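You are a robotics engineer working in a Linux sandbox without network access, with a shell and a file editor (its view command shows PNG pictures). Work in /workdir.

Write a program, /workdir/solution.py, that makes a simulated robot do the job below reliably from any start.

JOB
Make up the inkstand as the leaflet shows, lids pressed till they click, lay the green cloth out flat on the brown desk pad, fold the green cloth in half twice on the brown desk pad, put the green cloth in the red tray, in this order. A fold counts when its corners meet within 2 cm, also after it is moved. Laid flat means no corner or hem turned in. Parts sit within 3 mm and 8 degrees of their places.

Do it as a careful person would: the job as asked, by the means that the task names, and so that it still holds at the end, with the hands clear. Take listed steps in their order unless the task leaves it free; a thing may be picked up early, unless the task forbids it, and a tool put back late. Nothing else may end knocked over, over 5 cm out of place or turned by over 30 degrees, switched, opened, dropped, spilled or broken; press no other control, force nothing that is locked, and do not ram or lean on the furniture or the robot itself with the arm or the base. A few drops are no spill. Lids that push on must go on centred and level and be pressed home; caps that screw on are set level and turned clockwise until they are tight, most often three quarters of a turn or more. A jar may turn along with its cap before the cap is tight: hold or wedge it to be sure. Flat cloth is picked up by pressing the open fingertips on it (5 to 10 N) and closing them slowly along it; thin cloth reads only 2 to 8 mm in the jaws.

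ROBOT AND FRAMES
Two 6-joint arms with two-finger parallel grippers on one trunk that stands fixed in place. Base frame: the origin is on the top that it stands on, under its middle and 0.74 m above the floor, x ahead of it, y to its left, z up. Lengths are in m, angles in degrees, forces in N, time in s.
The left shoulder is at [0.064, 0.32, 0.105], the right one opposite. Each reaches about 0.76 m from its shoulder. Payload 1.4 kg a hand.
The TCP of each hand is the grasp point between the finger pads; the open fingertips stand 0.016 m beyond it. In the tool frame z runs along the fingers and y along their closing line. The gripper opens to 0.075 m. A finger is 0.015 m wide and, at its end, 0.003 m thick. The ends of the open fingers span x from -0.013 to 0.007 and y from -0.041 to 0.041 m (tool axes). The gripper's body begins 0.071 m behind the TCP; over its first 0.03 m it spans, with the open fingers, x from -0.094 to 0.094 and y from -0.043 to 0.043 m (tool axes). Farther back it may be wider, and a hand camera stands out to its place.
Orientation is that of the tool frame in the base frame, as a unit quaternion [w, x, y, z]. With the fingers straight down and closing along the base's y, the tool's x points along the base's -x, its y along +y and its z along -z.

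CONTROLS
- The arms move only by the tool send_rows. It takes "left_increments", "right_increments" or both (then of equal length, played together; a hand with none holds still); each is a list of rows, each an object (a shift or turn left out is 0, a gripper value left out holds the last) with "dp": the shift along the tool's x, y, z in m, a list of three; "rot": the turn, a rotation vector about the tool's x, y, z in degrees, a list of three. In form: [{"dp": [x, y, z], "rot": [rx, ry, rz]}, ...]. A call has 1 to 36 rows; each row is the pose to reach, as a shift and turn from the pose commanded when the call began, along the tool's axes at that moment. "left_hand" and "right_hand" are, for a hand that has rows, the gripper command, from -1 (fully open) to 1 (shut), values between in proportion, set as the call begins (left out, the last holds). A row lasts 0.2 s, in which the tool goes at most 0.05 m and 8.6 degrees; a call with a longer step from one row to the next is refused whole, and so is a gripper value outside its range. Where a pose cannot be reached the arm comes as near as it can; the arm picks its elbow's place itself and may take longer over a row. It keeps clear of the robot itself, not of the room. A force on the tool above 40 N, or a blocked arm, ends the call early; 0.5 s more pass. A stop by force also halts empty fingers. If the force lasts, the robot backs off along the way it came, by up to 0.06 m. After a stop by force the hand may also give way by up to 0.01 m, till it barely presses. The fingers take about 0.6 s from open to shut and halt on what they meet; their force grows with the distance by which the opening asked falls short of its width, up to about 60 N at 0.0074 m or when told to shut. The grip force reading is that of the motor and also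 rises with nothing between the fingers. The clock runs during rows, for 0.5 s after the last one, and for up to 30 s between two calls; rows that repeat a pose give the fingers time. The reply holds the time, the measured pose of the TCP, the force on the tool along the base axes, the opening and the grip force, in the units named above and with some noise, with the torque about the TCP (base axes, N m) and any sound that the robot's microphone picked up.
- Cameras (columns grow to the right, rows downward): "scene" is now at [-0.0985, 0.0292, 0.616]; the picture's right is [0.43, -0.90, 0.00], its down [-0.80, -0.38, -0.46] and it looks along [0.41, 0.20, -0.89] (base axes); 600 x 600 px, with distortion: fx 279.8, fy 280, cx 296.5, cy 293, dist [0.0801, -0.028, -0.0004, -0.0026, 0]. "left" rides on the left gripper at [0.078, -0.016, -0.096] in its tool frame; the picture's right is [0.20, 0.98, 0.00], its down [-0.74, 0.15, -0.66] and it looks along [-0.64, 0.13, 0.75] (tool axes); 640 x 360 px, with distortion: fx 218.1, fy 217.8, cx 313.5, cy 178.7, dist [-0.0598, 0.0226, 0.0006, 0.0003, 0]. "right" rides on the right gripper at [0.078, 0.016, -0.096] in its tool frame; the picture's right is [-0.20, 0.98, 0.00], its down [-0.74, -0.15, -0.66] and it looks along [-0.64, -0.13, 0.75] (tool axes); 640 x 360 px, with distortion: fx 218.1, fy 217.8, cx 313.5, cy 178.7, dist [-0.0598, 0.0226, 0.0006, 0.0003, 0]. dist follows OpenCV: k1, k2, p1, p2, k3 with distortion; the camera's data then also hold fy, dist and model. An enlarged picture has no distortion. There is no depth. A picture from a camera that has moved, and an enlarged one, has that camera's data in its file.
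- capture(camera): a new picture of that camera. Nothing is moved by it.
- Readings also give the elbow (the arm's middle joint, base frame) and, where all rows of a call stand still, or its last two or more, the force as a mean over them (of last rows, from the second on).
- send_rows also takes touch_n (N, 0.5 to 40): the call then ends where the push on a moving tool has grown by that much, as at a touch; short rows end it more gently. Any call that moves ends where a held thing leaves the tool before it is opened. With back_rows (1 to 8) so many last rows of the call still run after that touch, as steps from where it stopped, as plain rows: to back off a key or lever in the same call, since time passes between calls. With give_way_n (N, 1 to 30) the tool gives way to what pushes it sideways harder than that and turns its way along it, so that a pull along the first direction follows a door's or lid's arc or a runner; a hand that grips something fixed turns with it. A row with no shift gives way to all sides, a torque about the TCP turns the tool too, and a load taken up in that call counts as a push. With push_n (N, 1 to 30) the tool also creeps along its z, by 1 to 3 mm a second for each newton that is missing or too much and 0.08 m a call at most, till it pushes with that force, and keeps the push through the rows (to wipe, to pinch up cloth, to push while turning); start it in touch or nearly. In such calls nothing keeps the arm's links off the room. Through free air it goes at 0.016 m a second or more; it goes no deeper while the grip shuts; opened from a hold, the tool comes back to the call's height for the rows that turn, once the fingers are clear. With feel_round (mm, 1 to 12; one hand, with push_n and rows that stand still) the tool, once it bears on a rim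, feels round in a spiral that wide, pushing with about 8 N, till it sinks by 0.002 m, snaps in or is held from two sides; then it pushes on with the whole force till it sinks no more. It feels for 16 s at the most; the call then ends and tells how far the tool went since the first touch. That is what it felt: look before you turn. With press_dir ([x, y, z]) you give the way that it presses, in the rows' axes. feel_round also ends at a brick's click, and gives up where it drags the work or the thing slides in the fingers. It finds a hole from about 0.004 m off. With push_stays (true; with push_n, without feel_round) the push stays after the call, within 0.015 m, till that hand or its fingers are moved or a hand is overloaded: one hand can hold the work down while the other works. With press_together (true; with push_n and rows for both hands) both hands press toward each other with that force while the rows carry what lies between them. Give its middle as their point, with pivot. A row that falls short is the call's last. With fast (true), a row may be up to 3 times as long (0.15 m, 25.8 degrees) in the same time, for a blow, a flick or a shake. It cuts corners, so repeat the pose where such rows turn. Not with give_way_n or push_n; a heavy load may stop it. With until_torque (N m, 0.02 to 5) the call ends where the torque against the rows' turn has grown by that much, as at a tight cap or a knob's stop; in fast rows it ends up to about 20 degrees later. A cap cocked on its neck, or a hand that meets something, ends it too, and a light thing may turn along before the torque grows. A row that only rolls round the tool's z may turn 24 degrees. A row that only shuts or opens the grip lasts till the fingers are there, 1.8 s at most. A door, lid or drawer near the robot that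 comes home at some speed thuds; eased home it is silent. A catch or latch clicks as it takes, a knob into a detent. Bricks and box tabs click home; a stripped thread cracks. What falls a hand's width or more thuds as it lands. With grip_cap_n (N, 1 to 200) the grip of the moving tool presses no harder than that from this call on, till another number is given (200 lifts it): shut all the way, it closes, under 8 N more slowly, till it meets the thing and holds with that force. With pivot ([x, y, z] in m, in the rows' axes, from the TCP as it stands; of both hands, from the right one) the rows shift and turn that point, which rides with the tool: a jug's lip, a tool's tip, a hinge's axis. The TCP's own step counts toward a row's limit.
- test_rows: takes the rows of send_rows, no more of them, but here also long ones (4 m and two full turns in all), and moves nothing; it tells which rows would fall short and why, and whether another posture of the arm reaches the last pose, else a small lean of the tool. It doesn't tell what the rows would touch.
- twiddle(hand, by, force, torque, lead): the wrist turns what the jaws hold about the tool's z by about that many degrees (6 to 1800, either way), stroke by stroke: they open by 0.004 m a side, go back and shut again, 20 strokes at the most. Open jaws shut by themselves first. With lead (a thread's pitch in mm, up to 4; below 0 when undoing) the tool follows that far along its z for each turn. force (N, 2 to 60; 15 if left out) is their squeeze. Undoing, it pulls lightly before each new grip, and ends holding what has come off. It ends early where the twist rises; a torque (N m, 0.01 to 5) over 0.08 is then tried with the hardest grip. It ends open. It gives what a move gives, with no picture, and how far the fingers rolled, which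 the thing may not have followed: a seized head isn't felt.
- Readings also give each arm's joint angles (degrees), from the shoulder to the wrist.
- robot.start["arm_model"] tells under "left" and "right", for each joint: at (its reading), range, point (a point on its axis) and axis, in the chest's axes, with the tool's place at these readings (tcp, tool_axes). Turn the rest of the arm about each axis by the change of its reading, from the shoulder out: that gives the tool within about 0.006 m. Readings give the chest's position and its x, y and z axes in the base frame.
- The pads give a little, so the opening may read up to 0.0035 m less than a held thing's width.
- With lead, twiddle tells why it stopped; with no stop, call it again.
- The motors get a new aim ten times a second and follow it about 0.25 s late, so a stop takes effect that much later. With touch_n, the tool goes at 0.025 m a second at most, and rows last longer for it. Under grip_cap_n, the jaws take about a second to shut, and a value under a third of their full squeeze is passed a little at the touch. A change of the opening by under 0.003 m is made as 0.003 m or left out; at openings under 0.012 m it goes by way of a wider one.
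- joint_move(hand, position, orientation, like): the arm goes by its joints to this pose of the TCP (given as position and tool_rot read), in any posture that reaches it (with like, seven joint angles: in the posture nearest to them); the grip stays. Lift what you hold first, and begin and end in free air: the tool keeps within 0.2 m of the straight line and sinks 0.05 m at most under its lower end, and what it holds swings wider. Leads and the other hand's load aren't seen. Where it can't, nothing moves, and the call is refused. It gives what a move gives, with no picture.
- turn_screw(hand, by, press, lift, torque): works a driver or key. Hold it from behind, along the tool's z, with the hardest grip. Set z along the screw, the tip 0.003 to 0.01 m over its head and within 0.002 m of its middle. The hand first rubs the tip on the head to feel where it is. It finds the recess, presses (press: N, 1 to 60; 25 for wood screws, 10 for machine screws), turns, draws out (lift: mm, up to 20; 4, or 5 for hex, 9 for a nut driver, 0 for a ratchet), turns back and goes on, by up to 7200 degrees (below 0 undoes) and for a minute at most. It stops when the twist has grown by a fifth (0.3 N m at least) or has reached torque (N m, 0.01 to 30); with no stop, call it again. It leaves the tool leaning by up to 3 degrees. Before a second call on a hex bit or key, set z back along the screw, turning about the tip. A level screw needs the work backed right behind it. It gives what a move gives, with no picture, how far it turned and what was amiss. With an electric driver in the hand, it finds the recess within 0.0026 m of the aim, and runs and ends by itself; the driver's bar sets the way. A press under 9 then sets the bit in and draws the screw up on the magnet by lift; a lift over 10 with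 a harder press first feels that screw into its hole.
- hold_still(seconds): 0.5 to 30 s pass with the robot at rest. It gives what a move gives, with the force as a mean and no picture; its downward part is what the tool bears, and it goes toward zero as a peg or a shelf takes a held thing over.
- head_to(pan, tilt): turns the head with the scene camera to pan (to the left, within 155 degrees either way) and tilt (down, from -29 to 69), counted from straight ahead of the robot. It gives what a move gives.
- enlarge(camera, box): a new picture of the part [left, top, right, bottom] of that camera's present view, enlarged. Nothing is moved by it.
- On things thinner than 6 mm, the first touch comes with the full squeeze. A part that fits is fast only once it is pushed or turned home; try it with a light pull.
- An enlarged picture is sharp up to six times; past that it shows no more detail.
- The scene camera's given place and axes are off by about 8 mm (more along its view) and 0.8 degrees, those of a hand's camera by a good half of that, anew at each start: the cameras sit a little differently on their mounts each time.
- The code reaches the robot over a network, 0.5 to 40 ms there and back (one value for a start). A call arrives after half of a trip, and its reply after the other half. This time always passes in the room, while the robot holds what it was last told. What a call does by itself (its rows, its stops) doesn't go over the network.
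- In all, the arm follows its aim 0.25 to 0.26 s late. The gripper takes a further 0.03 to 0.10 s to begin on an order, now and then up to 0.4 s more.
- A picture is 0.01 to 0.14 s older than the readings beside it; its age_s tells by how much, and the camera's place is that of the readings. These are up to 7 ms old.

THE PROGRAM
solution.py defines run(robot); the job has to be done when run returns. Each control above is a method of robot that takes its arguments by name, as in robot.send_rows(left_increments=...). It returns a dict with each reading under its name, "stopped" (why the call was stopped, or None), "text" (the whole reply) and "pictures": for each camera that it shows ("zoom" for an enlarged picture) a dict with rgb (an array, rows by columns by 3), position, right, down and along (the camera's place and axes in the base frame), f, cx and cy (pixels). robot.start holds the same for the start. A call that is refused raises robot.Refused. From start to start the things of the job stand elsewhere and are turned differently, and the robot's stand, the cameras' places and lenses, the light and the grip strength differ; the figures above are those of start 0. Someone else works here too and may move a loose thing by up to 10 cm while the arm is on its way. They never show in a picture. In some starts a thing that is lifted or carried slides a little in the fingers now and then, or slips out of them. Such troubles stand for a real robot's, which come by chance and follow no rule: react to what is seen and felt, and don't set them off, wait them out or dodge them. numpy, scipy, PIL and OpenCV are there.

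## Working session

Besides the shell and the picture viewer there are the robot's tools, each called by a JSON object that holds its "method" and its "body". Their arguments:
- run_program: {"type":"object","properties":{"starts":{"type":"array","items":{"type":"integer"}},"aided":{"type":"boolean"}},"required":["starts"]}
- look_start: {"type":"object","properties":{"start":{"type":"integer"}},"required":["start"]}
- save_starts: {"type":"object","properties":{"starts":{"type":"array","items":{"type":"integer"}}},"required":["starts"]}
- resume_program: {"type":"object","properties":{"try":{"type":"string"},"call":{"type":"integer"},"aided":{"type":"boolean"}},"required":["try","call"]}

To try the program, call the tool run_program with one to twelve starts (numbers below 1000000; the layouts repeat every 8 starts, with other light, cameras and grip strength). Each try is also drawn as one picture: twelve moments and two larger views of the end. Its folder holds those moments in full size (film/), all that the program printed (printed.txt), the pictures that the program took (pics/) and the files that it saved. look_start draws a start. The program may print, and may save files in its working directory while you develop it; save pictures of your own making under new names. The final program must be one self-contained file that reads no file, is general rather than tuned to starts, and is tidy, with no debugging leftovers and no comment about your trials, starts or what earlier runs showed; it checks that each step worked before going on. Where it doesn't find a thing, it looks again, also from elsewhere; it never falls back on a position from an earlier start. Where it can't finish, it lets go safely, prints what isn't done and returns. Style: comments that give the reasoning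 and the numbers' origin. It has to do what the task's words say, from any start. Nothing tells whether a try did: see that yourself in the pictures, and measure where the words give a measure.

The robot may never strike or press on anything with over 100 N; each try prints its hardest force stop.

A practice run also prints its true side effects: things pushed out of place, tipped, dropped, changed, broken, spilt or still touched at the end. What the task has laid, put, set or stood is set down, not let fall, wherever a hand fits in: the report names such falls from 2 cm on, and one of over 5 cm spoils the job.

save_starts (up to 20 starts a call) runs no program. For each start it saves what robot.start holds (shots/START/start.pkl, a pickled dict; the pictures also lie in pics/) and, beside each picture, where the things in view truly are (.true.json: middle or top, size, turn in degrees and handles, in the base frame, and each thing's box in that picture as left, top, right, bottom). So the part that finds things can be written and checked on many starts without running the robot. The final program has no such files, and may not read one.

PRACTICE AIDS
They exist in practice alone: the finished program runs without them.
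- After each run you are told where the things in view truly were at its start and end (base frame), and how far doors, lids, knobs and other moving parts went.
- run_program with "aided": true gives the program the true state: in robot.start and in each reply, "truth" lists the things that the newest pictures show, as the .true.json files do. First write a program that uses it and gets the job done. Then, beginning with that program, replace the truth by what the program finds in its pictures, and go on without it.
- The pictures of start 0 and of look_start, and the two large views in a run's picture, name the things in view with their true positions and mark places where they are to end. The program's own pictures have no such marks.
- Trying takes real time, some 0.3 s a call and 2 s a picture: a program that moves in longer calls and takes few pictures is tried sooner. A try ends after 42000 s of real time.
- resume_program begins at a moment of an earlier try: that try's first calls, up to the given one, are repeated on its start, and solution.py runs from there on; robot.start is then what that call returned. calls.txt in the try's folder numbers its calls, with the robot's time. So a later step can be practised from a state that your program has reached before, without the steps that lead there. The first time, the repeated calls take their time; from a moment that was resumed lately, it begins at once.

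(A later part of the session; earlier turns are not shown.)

```bash
cd /workdir && cat src/p_fold.py
```

```text
# ------------------------------------------- spreading, folding and stowing

HALF = CLOTH_SIDE / 2


def inspect(rig):
    step_aside(rig)
    return PATCH(rig, 'p')


def lane(rig):
    """The y along which the spread cloth keeps clear of the things on either side of the pad."""
    return rig.model['pad'][1] - 0.015


def pad_front(rig):
    return rig.model['pad'][0] + PAD_SIDE / 2


def take_far_edge(rig, width, y, jut):
    """Slide the cloth until its far edge juts over the desk's, and scoop up both ends of that edge.

    Cloth follows a pull but not a push, so no end is moved back. An overhang droops and then cannot
    be measured, so the last pull starts from a place seen, and is nearly straight.
    Returns the distance of the hands, and how far the cloth reaches out beside the right and the left one.
    """
    patch = inspect(rig)
    ends, pulls = patch.far_edge(width), 0
    if ends is None:
        raise Trouble('the cloth shows no straight edge')
    for first in (True, False, False, False, False):
        LOG('ends', ends.ravel())
        jutting = ends[:, 0] > rig.brink + (0.002 if pulls < 2 else -0.004)
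        if jutting.all():
            break
        way = heading(ends[1] - ends[0])
        spots = ends + np.outer([1, -1], toward(way)) * 0.022 + 0.05 * toward(way + 90)
        if first and abs(way - 90) > 8:
            x = max(rig.brink - 0.025, ends[:, 0].max())
        else:
            x, pulls = rig.brink + (0.012 if pulls else jut), pulls + 1
        ends[jutting, 0] = x
        slide(rig, dict(zip(rig.arms, spots)), ends.mean(0), [x, y if first else ends[:, 1].mean()], 90 - heading(ends[1] - ends[0]))
        patch = inspect(rig)
        ends = patch.far_corners()
    else:
        raise Trouble('the cloth does not slide')
    across = CLOTH_PLAN.xy[patch.mask & (np.abs(CLOTH_PLAN.xy[..., 0] - rig.brink + 0.008) < 0.003), 1]
    scoop(rig, {rig.right: across.min(), rig.left: across.max()})
    right, left = rig.right.spot, rig.left.spot
    return length(left - right), (right[1] - across.min(), across.max() - left[1])


def lead_of_edge(rig, span):
    """How far the scooped edge reaches out beyond the fingers."""
    middle = (rig.left.spot + rig.right.spot) / 2
    rim = PATCH(rig, 'held', z=middle[2]).rim - middle[:2]
    return np.clip(np.mean([rim[np.abs(rim[:, 1] - k * (span / 2 - 0.02)) < 0.008, 0].max() for k in (1, -1)]), 0, 0.03)


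def draw_in(rig, patch):
    """Pull cloth that hangs over the desk's edge back onto the pad; if it is spread, by its near side."""
    ends = patch.quadrangle()[[1, 0]]
    way = heading(ends[1] - ends[0])
    near = pad_front(rig) + 0.004 - CLOTH_SIDE
    if patch.area > 0.6 * CLOTH_SIDE ** 2 and ends[:, 0].max() > near + 0.008:
        spots = ends + np.outer([0.025, -0.04], toward(way)) + 0.06 * toward(way - 90)
        spots = dict(zip(rig.arms, [patch.within(spot, 0.015) for spot in spots]))
        return slide(rig, spots, ends.mean(0), [near, lane(rig)], 90 - way)
    spots = [patch.within([rig.brink - 0.16, patch.middle[1] + side], 0.015) for side in (-0.11, 0.11)]
    spots = dict(zip(rig.arms, spots)) if spots[1][1] - spots[0][1] > 0.13 else {rig.right: patch.within(np.mean(spots, 0), 0.015)}
    slide(rig, spots, patch.middle, [patch.middle[0] - 0.07, lane(rig) - 0.02], 0)


def tauten(rig, place):
    """Lift the cloth and draw the hands apart until it pulls, or as far as a hem reaches; returns their distance."""
    left, right = rig.left, rig.right
    least = np.clip(length(left.spot - right.spot) - 0.01, 0.085, 0.24)
    turned = wrap(heading(left.spot - right.spot) - 90)
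    carry(rig, {arm: [[*arm.spot[:2], 0.12, arm.yaw],
                      [*(place + [0, -MIRROR[arm.side] * least / 2, 0]), np.clip(arm.yaw - turned, -30, 50)]]
                for arm in rig.arms})
    for span in np.arange(least, CLOTH_SIDE - 0.02, 0.012):
        carry_between(rig, [(*place, span, 0)])
        pull = (right.force[1] - left.force[1]) / 2
        check_hold(rig.arms)
        if pull > 5:
            break
    if not rig.rehearsing: LOG('   tauten %.3f -> %.3f %.1f' % (least, span, pull))
    return max(least, span - 0.02)


def stances_on_hem(rig, patch, tried, turn):
    """Stances for the two hands on the ends of the likeliest hem, the farther one first.

    A hem that is turned from y by about this angle is preferred, and so is one that was not tried before.
    """
    stances, options = functools.lru_cache(None)(stances_on), []
    for doubt, i, j in patch.hems():
        if sum(option[0] < doubt for option in options) >= 12:
            break
        if patch.area > HEAP:  # what was held last lies near, and may be twisted
            doubt += np.interp(patch.rim[[i, j], 0], [rig.brink - 0.25, rig.brink - 0.19], [1, 0]).sum()
        for one, other, flipped in (((i, 1), (j, -1), 0), ((j, -1), (i, 1), 0.5)):
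            turned = abs(wrap(heading(patch.rim[one[0]] - patch.rim[other[0]]) - 90))
            for left, right in itertools.product(stances(rig.left, patch, *one), stances(rig.right, patch, *other)) if turned < 110 else ():
                again = sum(max(length(left.spot - a), length(right.spot - b)) < 0.025 for a, b in tried)
                options.append((doubt + flipped + 2 * again + (left.cost + right.cost) / 2
                                + ((turned - turn) / (40 if turn or patch.area < HEAP else 100)) ** 2
                                + (max(0, 1 - left.shut.apart(right.shut)) / 2) ** 2
                                + (max(0, 0.12 - length(left.ridge - right.ridge)) / 0.035) ** 2, left, right))
    for c, left, right in sorted(options, key=lambda option: option[0])[:12]:
        tried.append((left.spot, right.spot))
        both = (left, right) if left.spot[0] > right.spot[0] + 0.1 else (right, left)
        LOG('option', left.spot.round(3), right.spot.round(3), '%.1f %.1f %.1f = %.1f' % (left.cost, right.cost, left.shut.apart(right.shut), c))
        if rig.can_do(lambda: pull_open(rig, *both)):
            return both
    raise Trouble('the hands cannot get at the cloth')


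def make_room(rig, first, second):
    """Lean the hand that has pinched away from where the other will, and draw it back no more than it must."""
    nearest = min(second.open, second.shut, key=first.shut.apart)
    for back in np.arange(0, 0.1, 0.015):
        move = at(back * unit(first.ridge - second.ridge), back / 3)
        with contextlib.suppress(Trouble):
            wish = (first.arm.spot + move, down(first.yaw, first.pitch))
            if length(compromise({first.arm: wish}, beside=nearest)[0]) < 45:
                break
    else:
        raise Trouble('the hands are in each other\'s way')
    shift(rig, {first.arm: move}, beside=nearest)


def pull_open(rig, first, second):
    """Pinch both ends of a hem, hang the cloth over the desk's edge and drag it in, which smooths its far half."""
    pinch(first)
    make_room(rig, first, second)
    pinch(second)
    y = lane(rig) - 0.015
    span = tauten(rig, np.array([rig.brink - 0.06, y, 0.32]))
    way = [(0.035, 0.28), (0.04, 0.12), (-0.04, 0.04), (-0.20, 0.04), (-0.24, 0.08), (-0.285, 0.02)]
    carry_between(rig, [(rig.brink + x, y, z, span, 0) for x, z in way])
    let_go(rig, rig.arms)


def hang_out(rig, width):
    """Lift the cloth by its far corners until the near ones fall open, and lay it down outward.

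    The hem must trail as it lands, or it tucks under; so the cloth is laid too far out, to be drawn in next.
    """
    y, near, far = lane(rig), FOOT['left'][0] + 0.14, rig.brink + 0.05  # no nearer can the left hand be held that high
    span, _ = take_far_edge(rig, width, y, 0.016)
    carry_between(rig, [(x, y, z, span, 0) for x, z in [(rig.brink - 0.02, 0.15), (near + 0.1, 0.325), (near, 0.325)]])
    rig.robot.hold_still(seconds=1.5); SEE(rig, 'hang', HB - [0.15, 0, 0])
    way = [(near, 0.295), (near + 0.08, 0.262), (far - 0.025, 0.045), (far, 0.008)]
    carry_between(rig, [(x, y, z, span, 0) for x, z in way], step=0.015)
    check_hold(rig.arms)
    slip_out(rig)


def lies_flat(rig):
    """Whether the cloth lies flat. The left shoulder hides one corner from the head, so the right hand looks there."""
    rig.right.go(*rig.right.lean([0.24, lane(rig) + 0.02, 0.10], 110))
    second = rig.right.look(); SAVE('second', second.rgb)
    step_aside(rig)
    patch = Patch(rig, second=second); SHOWP(patch, 'flat')
    LOG('creased', patch.creased.sum())
    return is_oblong(patch, CLOTH_SIDE, CLOTH_SIDE, 0.011)


def is_oblong(patch, along_x, along_y, slack):
    """Whether the outline has four straight sides of these lengths that run out into its corners."""
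    q = patch.quadrangle()
    off = length(q - np.roll(q, -1, 0)) - [along_y, along_x] * 2
    blunt, ragged = cdist(q, patch.rim).min(1), patch.off_sides(q).min(0).max()
    LOG('oblong off', (off * 1000).round(), 'blunt', (blunt * 1000).round(), 'ragged %.0f' % (ragged * 1000), 'skew %.1f' % wrap(heading(q[0] + q[3] - q[1] - q[2]) - heading(q[2] + q[3] - q[0] - q[1]) - 90), q.mean(0))
    return max(np.ptp(off) / 1.7, abs(off.mean()), blunt.max(), ragged) < slack


def spread_out(rig):
    """Work on the cloth, whatever its state, until it lies flat on the pad."""
    tried, hung = [], 0
    for _ in range(28):
        try:
            patch = inspect(rig); MARK(rig, 'spread%d' % _calls[0])
            edge = patch.far_edge(CLOTH_SIDE, 0.08) if patch.area > 0.6 * CLOTH_SIDE ** 2 else None
            width = 0 if edge is None else length(edge[1] - edge[0])
            if patch.middle[1] < rig.model['pad'][1] - PAD_SIDE / 2 + 0.03:
                fetch_back(rig, patch)
            elif (patch.rim[:, 0] > rig.brink - 0.003).sum() * STRIDE > (0.06 if width else 0.02):
                draw_in(rig, patch)
            elif patch.area > 0.9 * CLOTH_SIDE ** 2 and lies_flat(rig):
                if patch.far_corners()[:, 0].mean() < pad_front(rig) + 0.015:
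                    return
                draw_in(rig, patch)
            elif width and hung < (2 if width > CLOTH_SIDE - 0.008 else 1):
                hung += 1
                hang_out(rig, width)
            elif patch.area < HEAP and patch.middle[0] < rig.brink - 0.2:  # too near for the left hand
                slide(rig, {rig.right: patch.middle}, patch.middle, [rig.brink - 0.14, lane(rig) - 0.02], 0)
            else:
                # A strip that is turned in along one side stays so until the cloth is hung by a side.
                turn, hung = 90 if hung else 0, 0
                both = stances_on_hem(rig, patch, tried, turn); SHOWP(patch, 'q', [s.spot for s in both])
                pull_open(rig, *both)
        except MISHAPS as trouble:
            LOG('TROUBLE', trouble, WHERE(trouble))
            put_down(rig)
    raise Trouble('the cloth does not come to lie flat')


def fetch_back(rig, patch):
    """Lift the cloth from where it lies beside the pad, as in the tray, and lower it onto the pad."""
    outer = patch.within(patch.middle, 0.6 * patch.depth.max())
    pinch(min((Stance(rig.right, outer - GATHER / 2 * toward(way), way, pitch, 0, 0)
               for way in (0, 90) for pitch in range(-16, 50, 8)), key=lambda each: each.cost))
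    shift(rig, {rig.right: 0.27 * UP}, 0.025)
    put_down(rig)


def fold_once(rig):
    """Fold the flat cloth in half.

    Hung over the desk's edge and dragged in, its free half comes to lie smooth; the held edge is then
    brought out again to where the free one is seen, so the fingers let go just as they took hold.
    """
    y, front = lane(rig), pad_front(rig) - 0.01
    span, beside = take_far_edge(rig, CLOTH_SIDE, y, 0.016)
    lead = lead_of_edge(rig, span); LOG('lead', lead, span, beside)
    way = [(0, 0.05), (-0.03, 0.20), (0.012, 0.31), (0.04, 0.295), (0.03, 0.25)]
    carry_between(rig, [(rig.brink + x, y, z, span, 0) for x, z in way])
    carry_between(rig, [(front - back, y, z, span, 0) for back, z in [(0.058, 0.25), (0.135, 0.16), (0.13, 0.05)]], step=0.015)
    check_hold(rig.arms)
    ends = PATCH(rig, 'half').far_edge(CLOTH_SIDE, 0.02)
    LOG('half', None if ends is None else ends.ravel())
    if ends is None:
        raise Trouble('the lower half does not lie smooth')
    turned = heading(ends[1] - ends[0]) - 90
    goal = placed([0.003 - lead, (beside[0] - beside[1]) / 2, 0], [*ends.mean(0), turned])[:2]  # the edge recedes by 3 mm as it falls
    way = [(0.03, 0.018), (0, 0.008)]
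    carry_between(rig, [(*(goal - back * toward(turned)), z, span + 0.003, turned) for back, z in way], step=0.01)
    rig.look(); CLOTH('down')
    slip_out(rig)
    patch = inspect(rig)
    if not is_oblong(patch, HALF, CLOTH_SIDE, 0.015):
        raise Trouble('the corners of the first fold do not meet')
    return patch


def turn_round(rig, patch, reach, angle, goal):
    """Give the folded cloth a quarter turn, the hands pressing on two spots that lie at reach from its middle."""
    q = patch.quadrangle()
    middle, turned = q.mean(0), heading(q[0] + q[3] - q[1] - q[2]) - 90
    spots = placed(at(np.outer([-1, 1], reach), 0), [*middle, turned])[:, :2]
    slide(rig, dict(zip(rig.arms, spots)), middle, goal, angle - turned)


def fold_again(rig):
    """Fold the doubled cloth, whose open side is on the right, by turning its far half over onto the near one.

    Its layers would shift if it hung free, so the near half stays down; it is only dragged out to where
    the left hand can reach it.
    """
    y = lane(rig) - 0.075
    span, beside = take_far_edge(rig, HALF, y, 0.02)
    lead = lead_of_edge(rig, span); LOG('lead', lead, span, beside)
    carry_between(rig, [(rig.brink + 0.01, y, 0.05, span, 0, 0), (rig.brink + 0.04, y, 0.11, span, 0, 0.15)], step=0.012)
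    x, y = Patch(rig).near_corners().mean(0); CLOTH('dragged')
    arch = [(0.15, 0.10, 0.45), (0.085, 0.06, 0.8)]
    carry_between(rig, [(x + out, y, z, span, 0, flip) for out, z, flip in arch], step=0.012)
    check_hold(rig.arms)
    ends = PATCH(rig, 'half').near_corners(); LOG('near', ends.ravel())
    turned = heading(ends[1] - ends[0]) - 90 - 3  # the left hand leans, so its end lands 7 mm farther on
    goal = placed([lead + 0.002, beside[0] + span / 2, 0], [*ends[0], turned])[:2]
    arch = [(0.025, 0.025, 1), (0, 0.009, 1)]
    carry_between(rig, [(*(goal + out * toward(turned)), z, span, turned, flip) for out, z, flip in arch], step=0.012)
    rig.look(); CLOTH('down')
    slip_out(rig)
    patch = inspect(rig); SPREAD('fold2')
    if not is_oblong(patch, HALF, HALF, 0.014):
        raise Trouble('the corners of the second fold do not meet')
    return patch


def stow(rig):
    """Carry the folded cloth to the tray by an open side, so that its corners stay clamped together."""
    y = lane(rig) - 0.05
    span, _ = take_far_edge(rig, HALF, y, 0.024)
    if rig.right.width < 0.0018:  # four layers read 3.3 mm, three 2.5 mm
        raise Trouble('a corner of the cloth lies short of the others')
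    carry_between(rig, [(rig.brink - 0.04, y, 0.19, span, 0)])
    tray = find_tray(rig)
    for _ in range(3):  # the tray may have been moved meanwhile
        carry_between(rig, [(*placed([-0.085, 0, 0.19], tray), span, tray[2])])
        before, tray = tray, find_tray(rig); SAVE('tray', rig.look().rgb)
        if length(tray[:2] - before[:2]) < 0.02:
            break
    way = [(-0.085, 0.145), (-0.03, 0.11), (0.05, 0.03), (0.075, 0.016)]
    carry_between(rig, [(*placed([x, 0, z], before), span, before[2]) for x, z in way], step=0.015)
    check_hold(rig.arms)
    slip_out(rig)
    step_aside(rig)
    patch = PATCH(rig, 'end', z=0.012); SPREAD('end')
    inside = np.abs((patch.rim - before[:2]) @ rot('z', before[2])[:2, :2]).max() < 0.125
    if not (is_oblong(patch, HALF, HALF, 0.018) and inside):
        raise Trouble('the cloth does not lie folded in the tray')


# ---------------------------------------------------------------- the job

def do_job(rig, steps):
    """Do the steps in their order, and keep in steps those that are still to do."""
    calibrate(rig); LOG('pad', rig.model['pad']); MARK(rig, 'cal')
    Inkstand(rig).make_up()
    cloth_steps = steps[1:]
    rig.brink = find_brink(rig); LOG('pad', rig.model['pad'], rig.brink); MARK(rig, 'ink')
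    for tries_left in range(4, -1, -1):
        try:
            steps[:] = cloth_steps
            find_tray(rig)
            spread_out(rig); MARK(rig, 'flat%d' % tries_left)
            steps.pop(0)
            turn_round(rig, fold_once(rig), [0, 0.11], -90, [rig.brink - 0.19, lane(rig) - 0.03]); MARK(rig, 'turned%d' % tries_left)
            turn_round(rig, fold_again(rig), [0.044, 0.044], 90, [rig.brink - 0.13, lane(rig) - 0.04]); MARK(rig, 'square%d' % tries_left)
            steps.pop(0)
            stow(rig)
            steps.pop(0)
            return
        except MISHAPS as trouble:
            LOG('TROUBLE', trouble, WHERE(trouble))
            if not tries_left:
                raise
            put_down(rig)


def main(robot):
    rig = Rig(Spy(robot))
    steps = ['make up the inkstand', 'lay the cloth out flat', 'fold the cloth twice', 'put the cloth in the tray']
    try:
        do_job(rig, steps)
    except MISHAPS as trouble:
        print('Not done: %s (%s).' % (', '.join(steps), trouble))
        put_down(rig) if rig.brink else withdraw(rig, rig.arms)
```

```bash
cd /workdir && cat src/n_cloth.py src/m_cloth.py
```

```text
# --------------------------------------------------------- handling cloth

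SCOOP_TILT = 50  # degrees from upright, as far as the hand's body allows


def scooping(arm, flip=0.0):
    """The tilt of a hand that has scooped up an edge and turned it over by this share of half a turn.

    The left wrist runs out of roll first, and makes up for it by leaning.
    """
    return (20 * flip, -SCOOP_TILT + 5 * flip, -135 * flip) if arm.side == 'left' else (0, SCOOP_TILT, 175 * flip)


def sole(R):
    """From the TCP to the middle of the line on which the ends of the fingers bear."""
    return R @ [np.interp(-R[2, 0], [-0.09, 0.09], [HEEL, TOE]), 0, TIP]


def standing(point, R):
    return np.asarray(point, float) - sole(R), R


def compromise(wishes, before=None, beside=None):
    """Turns (rotation vectors) away from the wished poses that give the arms room, and the poses then.

    wishes gives each arm's (point, R); the turns are kept small and near to those before.
    A single arm makes room for the other as it stands, or for the posture beside that it is to take.
    """
    idle = [beside or arm.other.posture for arm in wishes if arm.other not in wishes]
    before = np.zeros(3 * len(wishes)) if before is None else before

    @functools.lru_cache(None)
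    def posture(arm, *vector):
        return Posture(arm, standing(wishes[arm][0], turn(vector) @ wishes[arm][1]))

    def postures(x):
        return [posture(arm, *vector) for arm, vector in zip(wishes, x.reshape(-1, 3))]

    def room(x):
        both = postures(x)
        return np.concatenate([each.room for each in both] + [[Posture.apart(*both, *idle)]])

    def misfit(x):
        return np.r_[x / 40, (x - before) / 60, np.logaddexp(0, 5 * (0.8 - room(x)))]

    x, rng = descend(misfit, before), np.random.default_rng(0)
    for _ in range(12):
        if room(x).min() < 0.7:  # caught in a corner
            x = min(x, descend(misfit, before + rng.normal(0, 15, len(x))), key=lambda x: length(misfit(x)))
    if room(x).min() < 0.6: LOG('tight', [w[0] for w in wishes.values()], x.round(), np.argmin(room(x)), 'room %.2f' % room(x).min())
    if room(x).min() < 0.4:
        raise Trouble('the arms have no room')
    return x, [each.pose for each in postures(x)]


def carry(rig, routes, step=0.025, beside=None):
    """Lead the fingertips along routes of (x, y, z, yaw) and maybe a new tilt, leaning no more than the arms need."""
    routes = {arm: np.array([[*station, *arm.tilt][:7] for station in [[*arm.spot, arm.yaw], *route]], float)
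              for arm, route in routes.items()}
    counts = np.max([length(np.diff(route, axis=0) / ([0.03, 0.03, 0.04] + 4 * [20])) for route in routes.values()], 0)
    fine = [np.concatenate([np.linspace(a, b, int(n) + 2)[1:] for a, b, n in zip(route, route[1:], counts)])
            for route in routes.values()]
    turns = np.concatenate([turn_of(arm.goal[1] @ down(arm.yaw, *arm.tilt).T) for arm in routes])
    stations = []
    for points in zip(*fine):
        turns, poses = compromise({arm: (p[:3], down(*p[3:])) for arm, p in zip(routes, points)}, turns, beside)
        stations.append(poses)
    for arm, route in routes.items():
        arm.yaw, *arm.tilt = route[-1, 3:]
    return rig.travel(dict(zip(routes, zip(*stations))), step, free=False)


def carry_between(rig, way, step=0.025):
    """Lead both hands as one through stations of (x, y, z, span, turn): their middle, distance and turn from y."""
    now = wrap(heading(rig.left.spot - rig.right.spot) - 90)
    return carry(rig, {arm: [[*([x, y] + k * span / 2 * toward(turned + 90)), z, arm.yaw + turned - now,
                              *(scooping(arm, *flip) if flip else ())] for x, y, z, span, turned, *flip in way]
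                       for arm, k in ((rig.left, 1), (rig.right, -1))}, step)


def shift(rig, moves, step=0.012, beside=None):
    return carry(rig, {arm: [[*(arm.spot + move), arm.yaw]] for arm, move in moves.items()}, step, beside)


def lift_off(rig, arms):
    shift(rig, {arm: 0.05 * UP for arm in arms}, 0.02)


class Stance:
    """A way for a hand to stand on the cloth, with one open fingertip on outer and the other toward a heading.

    On spread cloth the inner finger stays (meet 1), so that the rest lies as it was seen;
    on a heap the fingers meet halfway (meet 0), or they would dig into more layers.
    """

    def __init__(self, arm, outer, direction, pitch, meet, cost):
        self.arm, self.pitch, self.meet = arm, pitch, meet
        self.spot, self.ridge = (outer + share * GATHER / 2 * toward(direction) for share in (1, 1 + meet))
        self.yaw = arm.outward(self.spot) + wrap(direction + 90 - arm.outward(self.spot), 180)
        self.inner, R = np.sign(toward(self.yaw + 90) @ toward(direction)), down(self.yaw, pitch)
        self.open = Posture(arm, standing(at(self.spot, -0.005), R), GATHER)
        self.shut = Posture(arm, standing(at(self.ridge, -0.005), R), 0.0)
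        room = min(min(each.room.min(), each.apart(arm.other.posture) - 0.5) for each in (self.open, self.shut))
        self.cost = cost + (pitch / 60) ** 2 + 4 * max(0, 1.2 - room)


def stances_on(arm, patch, i, way):
    """Stances for pinching an end of a hem. A ridge forms most surely across a hem, least so on the bias."""
    corner = patch.angles(0.03)[i] < 150
    outer, inner = patch.along_hem(i + (0 if corner else 6 * way), way)
    along = heading(inner - outer)
    choices = [(along, patch.bulge(i, way) / 0.005), (along + 90 * way, 1.0)]
    if corner:
        across = wrap(heading(patch.along_hem(i, -way)[1] - outer) - along)
        choices[1:] = [(along + np.clip(across, -95, 95), 0.6 + patch.bulge(i, -way) / 0.01), (along + across / 2, 1.0)]
    meet = int(patch.area > HEAP)
    best = [min((Stance(arm, outer, direction, pitch, meet, cost) for pitch in range(-32, 50, 8)), key=lambda each: each.cost)
            for direction, cost in choices]
    return [each for each in best if each.cost < 3.5]


def set_down(rig, wishes, force):
    poses = dict(zip(wishes, compromise(wishes)[1]))
    for arm, pose in poses.items():
        arm.go(*pose, opening=arm.opening)
    low = compromise({arm: (at(point, 0.007), R) for arm, (point, R) in wishes.items()})[1]
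    rig.travel({arm: [standing(at(point, z), R if arm.opening > 0.01 else pose[1]) for z in (0.025, 0.007)]
                for (arm, (point, R)), pose in zip(wishes.items(), low)}, 0.015)
    for arm in wishes:
        press(arm, force)


def work_fingers(rig, arms, opening, meet=0, step=0.007, rest=0):
    """Open or shut pressing fingers; meet 1 keeps the inner one still, 0 their middle.

    They go in steps, because a lower layer of cloth only follows fingers that are slow.
    """
    starts = {arm: (*arm.goal, arm.opening) for arm in arms}
    steps = max(1, int(np.ceil(max(abs(arm.opening - opening) for arm in arms) / step)))
    for share in np.arange(1, steps + 1) / steps:
        closed = {arm: share * (start[2] - opening) for arm, start in starts.items()}
        poses = {arm: [(p + meet * arm.inner * R[:, 1] * closed[arm] / 2, R)] for arm, (p, R, _) in starts.items()}
        openings = {arm: start[2] - closed[arm] for arm, start in starts.items()}
        for _ in range(3):
            try:
                rig.play(poses, openings, rest=rest, free=False, grip_cap_n=200)
                break
            except Trouble:  # a ridge that collapses between the fingers is taken for a thing lost
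                pass


def pinch(stance):
    """Press the open fingertips on the cloth, shut them on a ridge of it and raise that a little."""
    arm = stance.arm
    arm.yaw, arm.tilt, arm.inner, arm.opening = stance.yaw, (stance.pitch, 0, 0), stance.inner, GATHER
    if not arm.rig.rehearsing: LOG('stance', arm.side, stance.spot, 'cost %.2f yaw %.0f pitch %.0f' % (stance.cost, stance.yaw, stance.pitch))
    set_down(arm.rig, {arm: (at(stance.spot, 0.08), stance.open.pose[1])}, 7)
    work_fingers(arm.rig, [arm], NIP, stance.meet, 0.012)
    arm.move(arm.goal[0] + 0.015 * UP, step=0.004)
    if not arm.rig.rehearsing: LOG('pinched', arm.width)
    check_hold([arm])


def check_hold(arms):
    if min(arm.width for arm in arms) < EMPTY:
        raise Trouble('a hand does not hold the cloth')


def let_go(rig, arms, opening=0.04):
    rig.play({arm: [arm.goal] * 3 for arm in arms}, {arm: opening for arm in arms}, rest=0)
    lift_off(rig, arms)


def slide(rig, spots, pivot, goal, angle):
    """Press the hands on their spots of the cloth and draw it over the desk.

    Its point pivot comes to the goal while it turns by the angle. The hands lean from the start as
    they must at the end, and part a little, which keeps the cloth between them taut. The soft
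    wrists trail; part of that is made up for, and the rest they catch up as they slowly ease off.
    """
    for arm, spot in spots.items():
        arm.yaw, arm.tilt, arm.opening = arm.outward(spot) - angle / 2, (0, 0, 0), 0.004
    places = np.linspace([*pivot, 0], [*goal, angle], 2 + int(abs(angle) / 12))
    for where in places[[-1, 0]]:
        wishes = {arm: (placed(at(spot - pivot, 0), where), down(arm.yaw + where[2], *arm.tilt)) for arm, spot in spots.items()}
        for arm, (_, R) in zip(spots, compromise(wishes)[1]):
            arm.yaw, *arm.tilt = *angles_of(rot('z', -where[2]) @ R), 0
    set_down(rig, {arm: (at(spot, 0.04), down(arm.yaw, *arm.tilt)) for arm, spot in spots.items()}, 6); f0 = [(arm.spot - at(spots[arm], 0)) * 1000 for arm in spots]
    middle = np.mean(list(spots.values()), 0)
    carry(rig, {arm: [[*placed(at(spot - pivot + 0.003 * unit(spot - middle), arm.spot[2] - 0.001), where), arm.yaw + where[2]]
                      for where in places[1:]] for arm, spot in spots.items()}, 0.008); f1 = [np.r_[(arm.read[0] - arm.aim[0])[:2] * 1000, arm.force[2]] for arm in spots]
    lags = {arm: at(0.6 * (arm.aim[0] - arm.read[0]), 0) for arm in spots}
    shift(rig, lags, 0.002)
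    shift(rig, {arm: at(-lag / 2, 0.005) for arm, lag in lags.items()}, 0.001)
    lift_off(rig, spots); LOG('   slide', *np.round(f0), '|', *np.round(f1), [np.round(arm.tilt) for arm in spots])


def scoop(rig, sides):
    """Take the cloth by its faces where it juts over the desk's edge; sides gives each hand's y of its edge.

    The lower finger dives past the edge, reaches 25 mm under all layers, rises with them and moves a little
    way in over the desk.
    """
    width = np.ptp(list(sides.values()))  # on narrow cloth the upper fingers would meet
    opening, under = np.interp(width, [0.15, 0.18], [0.06, FULL_OPENING]), min(0.025, (width - 0.098) / 2)
    for arm in sides:
        arm.yaw, arm.tilt, arm.opening = 0.0, scooping(arm), opening
    wishes = {arm: (np.array([rig.brink + 0.02, y, 0.02]), down(0, *arm.tilt)) for arm, y in sides.items()}
    stations = {}
    for (arm, y), (_, R) in zip(sides.items(), compromise(wishes)[1]):
        arm.inner = -np.sign(R[2, 1])
        toe, slant = R @ [0.007, arm.inner * opening / 2, TIP], min(0, R[0, 2] / R[2, 2])
        stations[arm] = [([rig.brink + x + slant * min(z, 0), y + MIRROR[arm.side] * inward, z] - toe, R) for x, inward, z in
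                         [(0.012, -0.018, 0.015), (0.008, -0.012, -0.026), (0.005, under, -0.033), (0.003, under, 0.004),
                          (-0.002, under, 0.004)]]
        arm.go(*stations[arm].pop(0), opening=opening)
    rig.travel({arm: way[:2] for arm, way in stations.items()}, 0.008); ims = [HANDS(rig)]
    rig.travel({arm: way[2:] for arm, way in stations.items()}, 0.008); ims += [HANDS(rig)]
    work_fingers(rig, list(sides), NIP, 1, 0.016, 1); ims += [HANDS(rig)]; SAVE('scoop', np.hstack(ims))
    LOG('scoop', [arm.width for arm in sides], 'under %.3f' % under, [[(r[a.side + '_width'], r[a.side + '_finger_force']) for a in sides] for r in [rig.robot.hold_still(seconds=0.5)]])
    check_hold(sides)


def slip_out(rig):
    """Let go of scooped cloth; the lower fingers leave sideways, so that their pulls cancel."""
    arms, apart = (rig.right, rig.left), unit(rig.left.spot - rig.right.spot)
    for arm in arms:
        arm.inner = -np.sign(arm.goal[1][2, 1])
    work_fingers(rig, arms, 0.02, 1, 0.02, 1)
    shift(rig, {arm: 0.003 * UP - MIRROR[arm.side] * 0.035 * apart for arm in arms})
    lift_off(rig, arms)


def put_down(rig):
    """After a mishap, lay whatever hangs from the hands on the pad, and free them."""
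    holding = [arm for arm in rig.arms if arm.opening < EMPTY and arm.width > EMPTY and arm.tips[2] > 0.04]
    empty = [arm for arm in rig.arms if arm not in holding]
    withdraw(rig, empty)
    if holding:
        move = rig.model['pad'][:2] + [0.08, -0.04] - np.mean([arm.spot[:2] for arm in holding], 0)
        with contextlib.suppress(Trouble):
            shift(rig, {arm: at(move, max(0, 0.15 - arm.spot[2])) for arm in holding}, 0.025)
        with contextlib.suppress(Trouble):
            shift(rig, {arm: (0.015 - arm.spot[2]) * UP for arm in holding}, 0.025)
        withdraw(rig, holding)


def withdraw(rig, arms):
    """Open the hands and take them aside; an arm that is in the other's way gets a second turn."""
    for arm in 2 * list(arms):
        with contextlib.suppress(Trouble):
            if arm.opening < 0.03:
                arm.grip(0.03)
        with contextlib.suppress(Trouble):
            if arm.tips[2] < 0.045:
                arm.move(arm.goal[0] + (0.06 - arm.tips[2]) * unit(UP - arm.goal[1][:, 2]))
        with contextlib.suppress(Trouble):
            step_aside(rig, [arm])


# ------------------------------------------------------------------ cloth

CLOTH_SIDE = 0.31
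CLOTH_PLAN = Plan((-0.08, -0.36), (0.50, 0.52), 0.001)
GATHER = 0.045  # the opening from which a pinch begins
NIP = 0.0004  # asked for this opening, the fingers hold cloth with 10 N; shut hard, they mat its layers together
EMPTY = 0.0008  # one layer reads 1.7 mm
HEAP = 0.24 * CLOTH_SIDE ** 2  # the most that a crumpled cloth covers
STRIDE = 0.002  # between the points of an outline of the cloth


def behind_robot(rig, view, z):
    """The cells of the plan that the robot hides, or nearly hides, from its head."""
    robot = behind(view, np.r_[rig.left.posture.balls, rig.right.posture.balls, POLE[:8], FOOT_PLATE], 0.015)
    return sample(robot, view.project(at(CLOTH_PLAN.xy, z))) > 0


def cloth_in(rig, camera, view, z, hidden):
    """The cells of the plan that show cloth in a picture.

    In any light, green is 1.26 times as high against red on grey things as on the pad, and 2 times
    on the cloth. Its sheen is grey, so grey counts where nothing but the pad could be in view.
    """
    uv, pad = view.project(at(CLOTH_PLAN.xy, z)), rig.model['pad']
    rgb, seen = sample(blur(view.rgb, 1.0), uv) + 0.1, view.inside(uv)
    bare = (np.abs((CLOTH_PLAN.xy - pad[:2]) @ rot('z', pad[2])[:2, :2]).max(-1) < PAD_SIDE / 2 - 0.006) & seen & ~hidden
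    ratio = rgb[..., 1] / rgb[..., 0]
    if bare.any() and np.percentile(ratio[bare], 3) < 0.86:
        rig.pad_colours[camera] = np.median(rgb[bare & (ratio < 1.08 * np.percentile(ratio[bare], 3))], 0)
    red, green, _ = rig.pad_colours.get(camera, rig.pad_colours['scene'])
    sure = rgb[..., 1] > 1.40 * green / red * rgb[..., 0] + 1.5
    sheen = bare & (ratio > 1.16 * green / red) & (rgb[..., 0] < 0.8 * red)
    mask = ndimage.binary_opening(seen & (sure | sheen), iterations=1)
    return largest(ndimage.binary_closing(mask, iterations=2), sure)


class Patch:
    """The cloth as the head sees it, taken to lie at the height z; a view from the right hand may fill in."""

    def __init__(self, rig, z=0.002, second=None):
        points = None
        for _ in range(2):
            self.view = rig.look(points, 14)
            self.hidden = behind_robot(rig, self.view, z)
            mask = cloth_in(rig, 'scene', self.view, z, self.hidden)
            if mask.sum() * CLOTH_PLAN.cell ** 2 < 0.03 * CLOTH_SIDE ** 2:
                raise Trouble('the cloth is not to be seen')
            points = at(CLOTH_PLAN.xy[mask][::37], z)
        if second:
            mask |= self.hidden & cloth_in(rig, 'right', second, z, self.hidden | ~grown(mask, 30))
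        self.trace(ndimage.binary_fill_holes(largest(mask, mask)), CLOTH_PLAN.picture(self.view, z)[0][..., 1])

    def trace(self, mask, light):
        """Find the outline, and the creases: where the shading changes by 2.5 % a millimetre."""
        self.mask, self.area = mask, mask.sum() * CLOTH_PLAN.cell ** 2
        self.middle = CLOTH_PLAN.xy[mask].mean(0)
        self.depth = ndimage.distance_transform_edt(mask) * CLOTH_PLAN.cell
        self.creased = (ndimage.gaussian_gradient_magnitude(np.log(light + 5), 1.5) > 0.025) & (self.depth > 0.006)
        contour = cv2.findContours(mask.astype(np.uint8), cv2.RETR_EXTERNAL, cv2.CHAIN_APPROX_NONE)[0][0]
        rim = ndimage.gaussian_filter1d(CLOTH_PLAN.place(contour[:, 0]), 1.0, axis=0, mode='wrap')
        way = np.r_[0, np.cumsum(length(np.diff(rim, axis=0)))]
        self.rim = np.stack([np.interp(np.arange(0, way[-1], STRIDE), way, part) for part in rim.T], -1)

    def stretch(self, i, j):
        """The outline from its point i on to j."""
        return np.roll(self.rim, -i, 0)[:(j - i) % len(self.rim) + 1]

    def roughness(self, i, j):
        """The creased share of the 25 mm of cloth that border a stretch of the outline."""
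        band = (self.depth > 0.006) & (self.depth < 0.025)
        near = cdist(CLOTH_PLAN.xy[band][::3], self.stretch(i, j)[::4]).min(1) < 0.025
        return self.creased[band][::3][near].mean()

    def legs(self, reach):
        n = round(reach / STRIDE)
        return np.roll(self.rim, -n, 0) - self.rim, np.roll(self.rim, n, 0) - self.rim

    def angles(self, reach):
        """The inner angle of the outline at each of its points, between legs of this length."""
        ahead, back = (np.degrees(np.arctan2(leg[:, 1], leg[:, 0])) for leg in self.legs(reach))
        return (back - ahead) % 360

    def cornerness(self, i):
        """Up to 1 for a true corner lying flat: folds are rounded, and meet a hem at any angle."""
        near, far = self.angles(0.012)[i], self.angles(0.03)[i]
        square = np.exp(-((near - 97) / 22) ** 2 - ((far - 93) / 16) ** 2)
        return max(square, 0.4 * (near < 90 and far < 90))

    def vertices(self, widest=150):
        angle = (self.angles(0.012) + self.angles(0.03)) / 2
        return np.flatnonzero((angle == ndimage.minimum_filter1d(angle, 17, mode='wrap')) & (angle < widest))

    def within(self, point, depth):
        """The nearest place that lies this far inside the outline."""
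        inside = CLOTH_PLAN.xy[self.depth >= depth]
        return inside[length(inside - point).argmin()]

    def along_hem(self, i, way, depth=0.009):
        """Places for two fingertips just inside the outline, from its point i on (way: 1 or -1)."""
        outer = self.within(self.rim[i % len(self.rim)], depth)
        ahead = np.roll(self.rim, -i, 0)[::way]
        inner = self.within(ahead[np.argmax(length(ahead - outer) > GATHER)], depth)
        return outer, outer + GATHER * unit(inner - outer)

    def bulge(self, i, way):
        """How far the next 6 cm of the outline stray from a straight line."""
        leg = np.roll(self.rim, -i, 0)[::way][3:30]
        return np.ptp(leg @ toward(heading(leg[-1] - leg[0]) + 90))

    def hems(self):
        """Stretches (doubt, i, j) of the outline that may be a hem lying open: long, straight, smooth, from a corner."""
        bends = cv2.approxPolyDP(self.rim.astype(np.float32), 0.007, True)[:, 0]
        ends, found = list(self.vertices(145)), []
        ends += [i for i in cdist(bends, self.rim).argmin(1) if length(self.rim[ends] - self.rim[i]).min() > 0.025]
        for i, j in itertools.permutations(ends, 2):
            stretch, chord = self.stretch(i, j), self.rim[j] - self.rim[i]
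            if length(chord) > 0.09 and len(stretch) * STRIDE < 1.4 * length(chord):
                crooked = np.ptp(stretch @ toward(heading(chord) + 90))
                whole = abs(length(chord) - CLOTH_SIDE) < 0.017 and crooked < 0.015 and self.area > 0.6 * CLOTH_SIDE ** 2
                found.append((-4 * whole + np.interp(length(chord), [0.09, 0.16, 0.31, 0.33, 0.36], [3.5, 2, 0, 0, 4]) + crooked / 0.02
                              + 8 * self.roughness(i, j) - 1.5 * (self.cornerness(i) + self.cornerness(j)), i, j))
        return sorted(found)

    def far_edge(self, width, slack=0.035):
        """The right and left ends of a straight edge of this width that faces away from the robot, if there is one."""
        found, corners = [], self.vertices(130)
        for i in corners:
            for j in corners:
                edge, way = self.rim[j] - self.rim[i], (j - i) % len(self.rim) * STRIDE
                if abs(length(edge) - width) < slack and way < 1.12 * length(edge) and abs(heading(edge) - 90) < 45:
                    found.append((abs(length(edge) - width), i, j))
        return self.rim[list(min(found)[1:])] if found else None

    def far_corners(self):
        return self.rim[(self.rim @ [[1, 1], [-1, 1]]).argmax(0)]

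    def near_corners(self):
        return self.rim[(self.rim @ [[-1, -1], [-1, 1]]).argmax(0)]

    def quadrangle(self):
        """Corners of the four straight sides that fit the outline: near left, near right, far right, far left."""
        box = cv2.boxPoints(cv2.minAreaRect(self.rim.astype(np.float32))).astype(float)
        out = unit(box - np.roll(box, 1, 0)) + unit(box - np.roll(box, -1, 0))
        corners = box[np.argsort([(heading(v) - 90) % 360 for v in out])]
        for _ in range(3):
            nearest = self.off_sides(corners).argmin(0)
            if np.bincount(nearest, minlength=4).min() < 5:
                break
            lines = [cv2.fitLine(self.rim[nearest == k] * 1000, cv2.DIST_L1, 0, 0.01, 0.01).ravel() for k in range(4)]
            lines = np.array([[-dy, dx, (dy * x - dx * y) / 1000] for dx, dy, x, y in lines], float)
            crossings = np.cross(np.roll(lines, 1, 0), lines)
            corners = crossings[:, :2] / crossings[:, 2:]
        return corners

    def off_sides(self, corners):
        """Distances of the outline's points from each side of a polygon."""
        sides, ways = np.roll(corners, -1, 0) - corners, self.rim - corners[:, None]
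        share = np.clip(np.einsum('kni,ki->kn', ways, sides) / length(sides)[:, None] ** 2, 0, 1)
        return length(ways - share[..., None] * sides[:, None])
```

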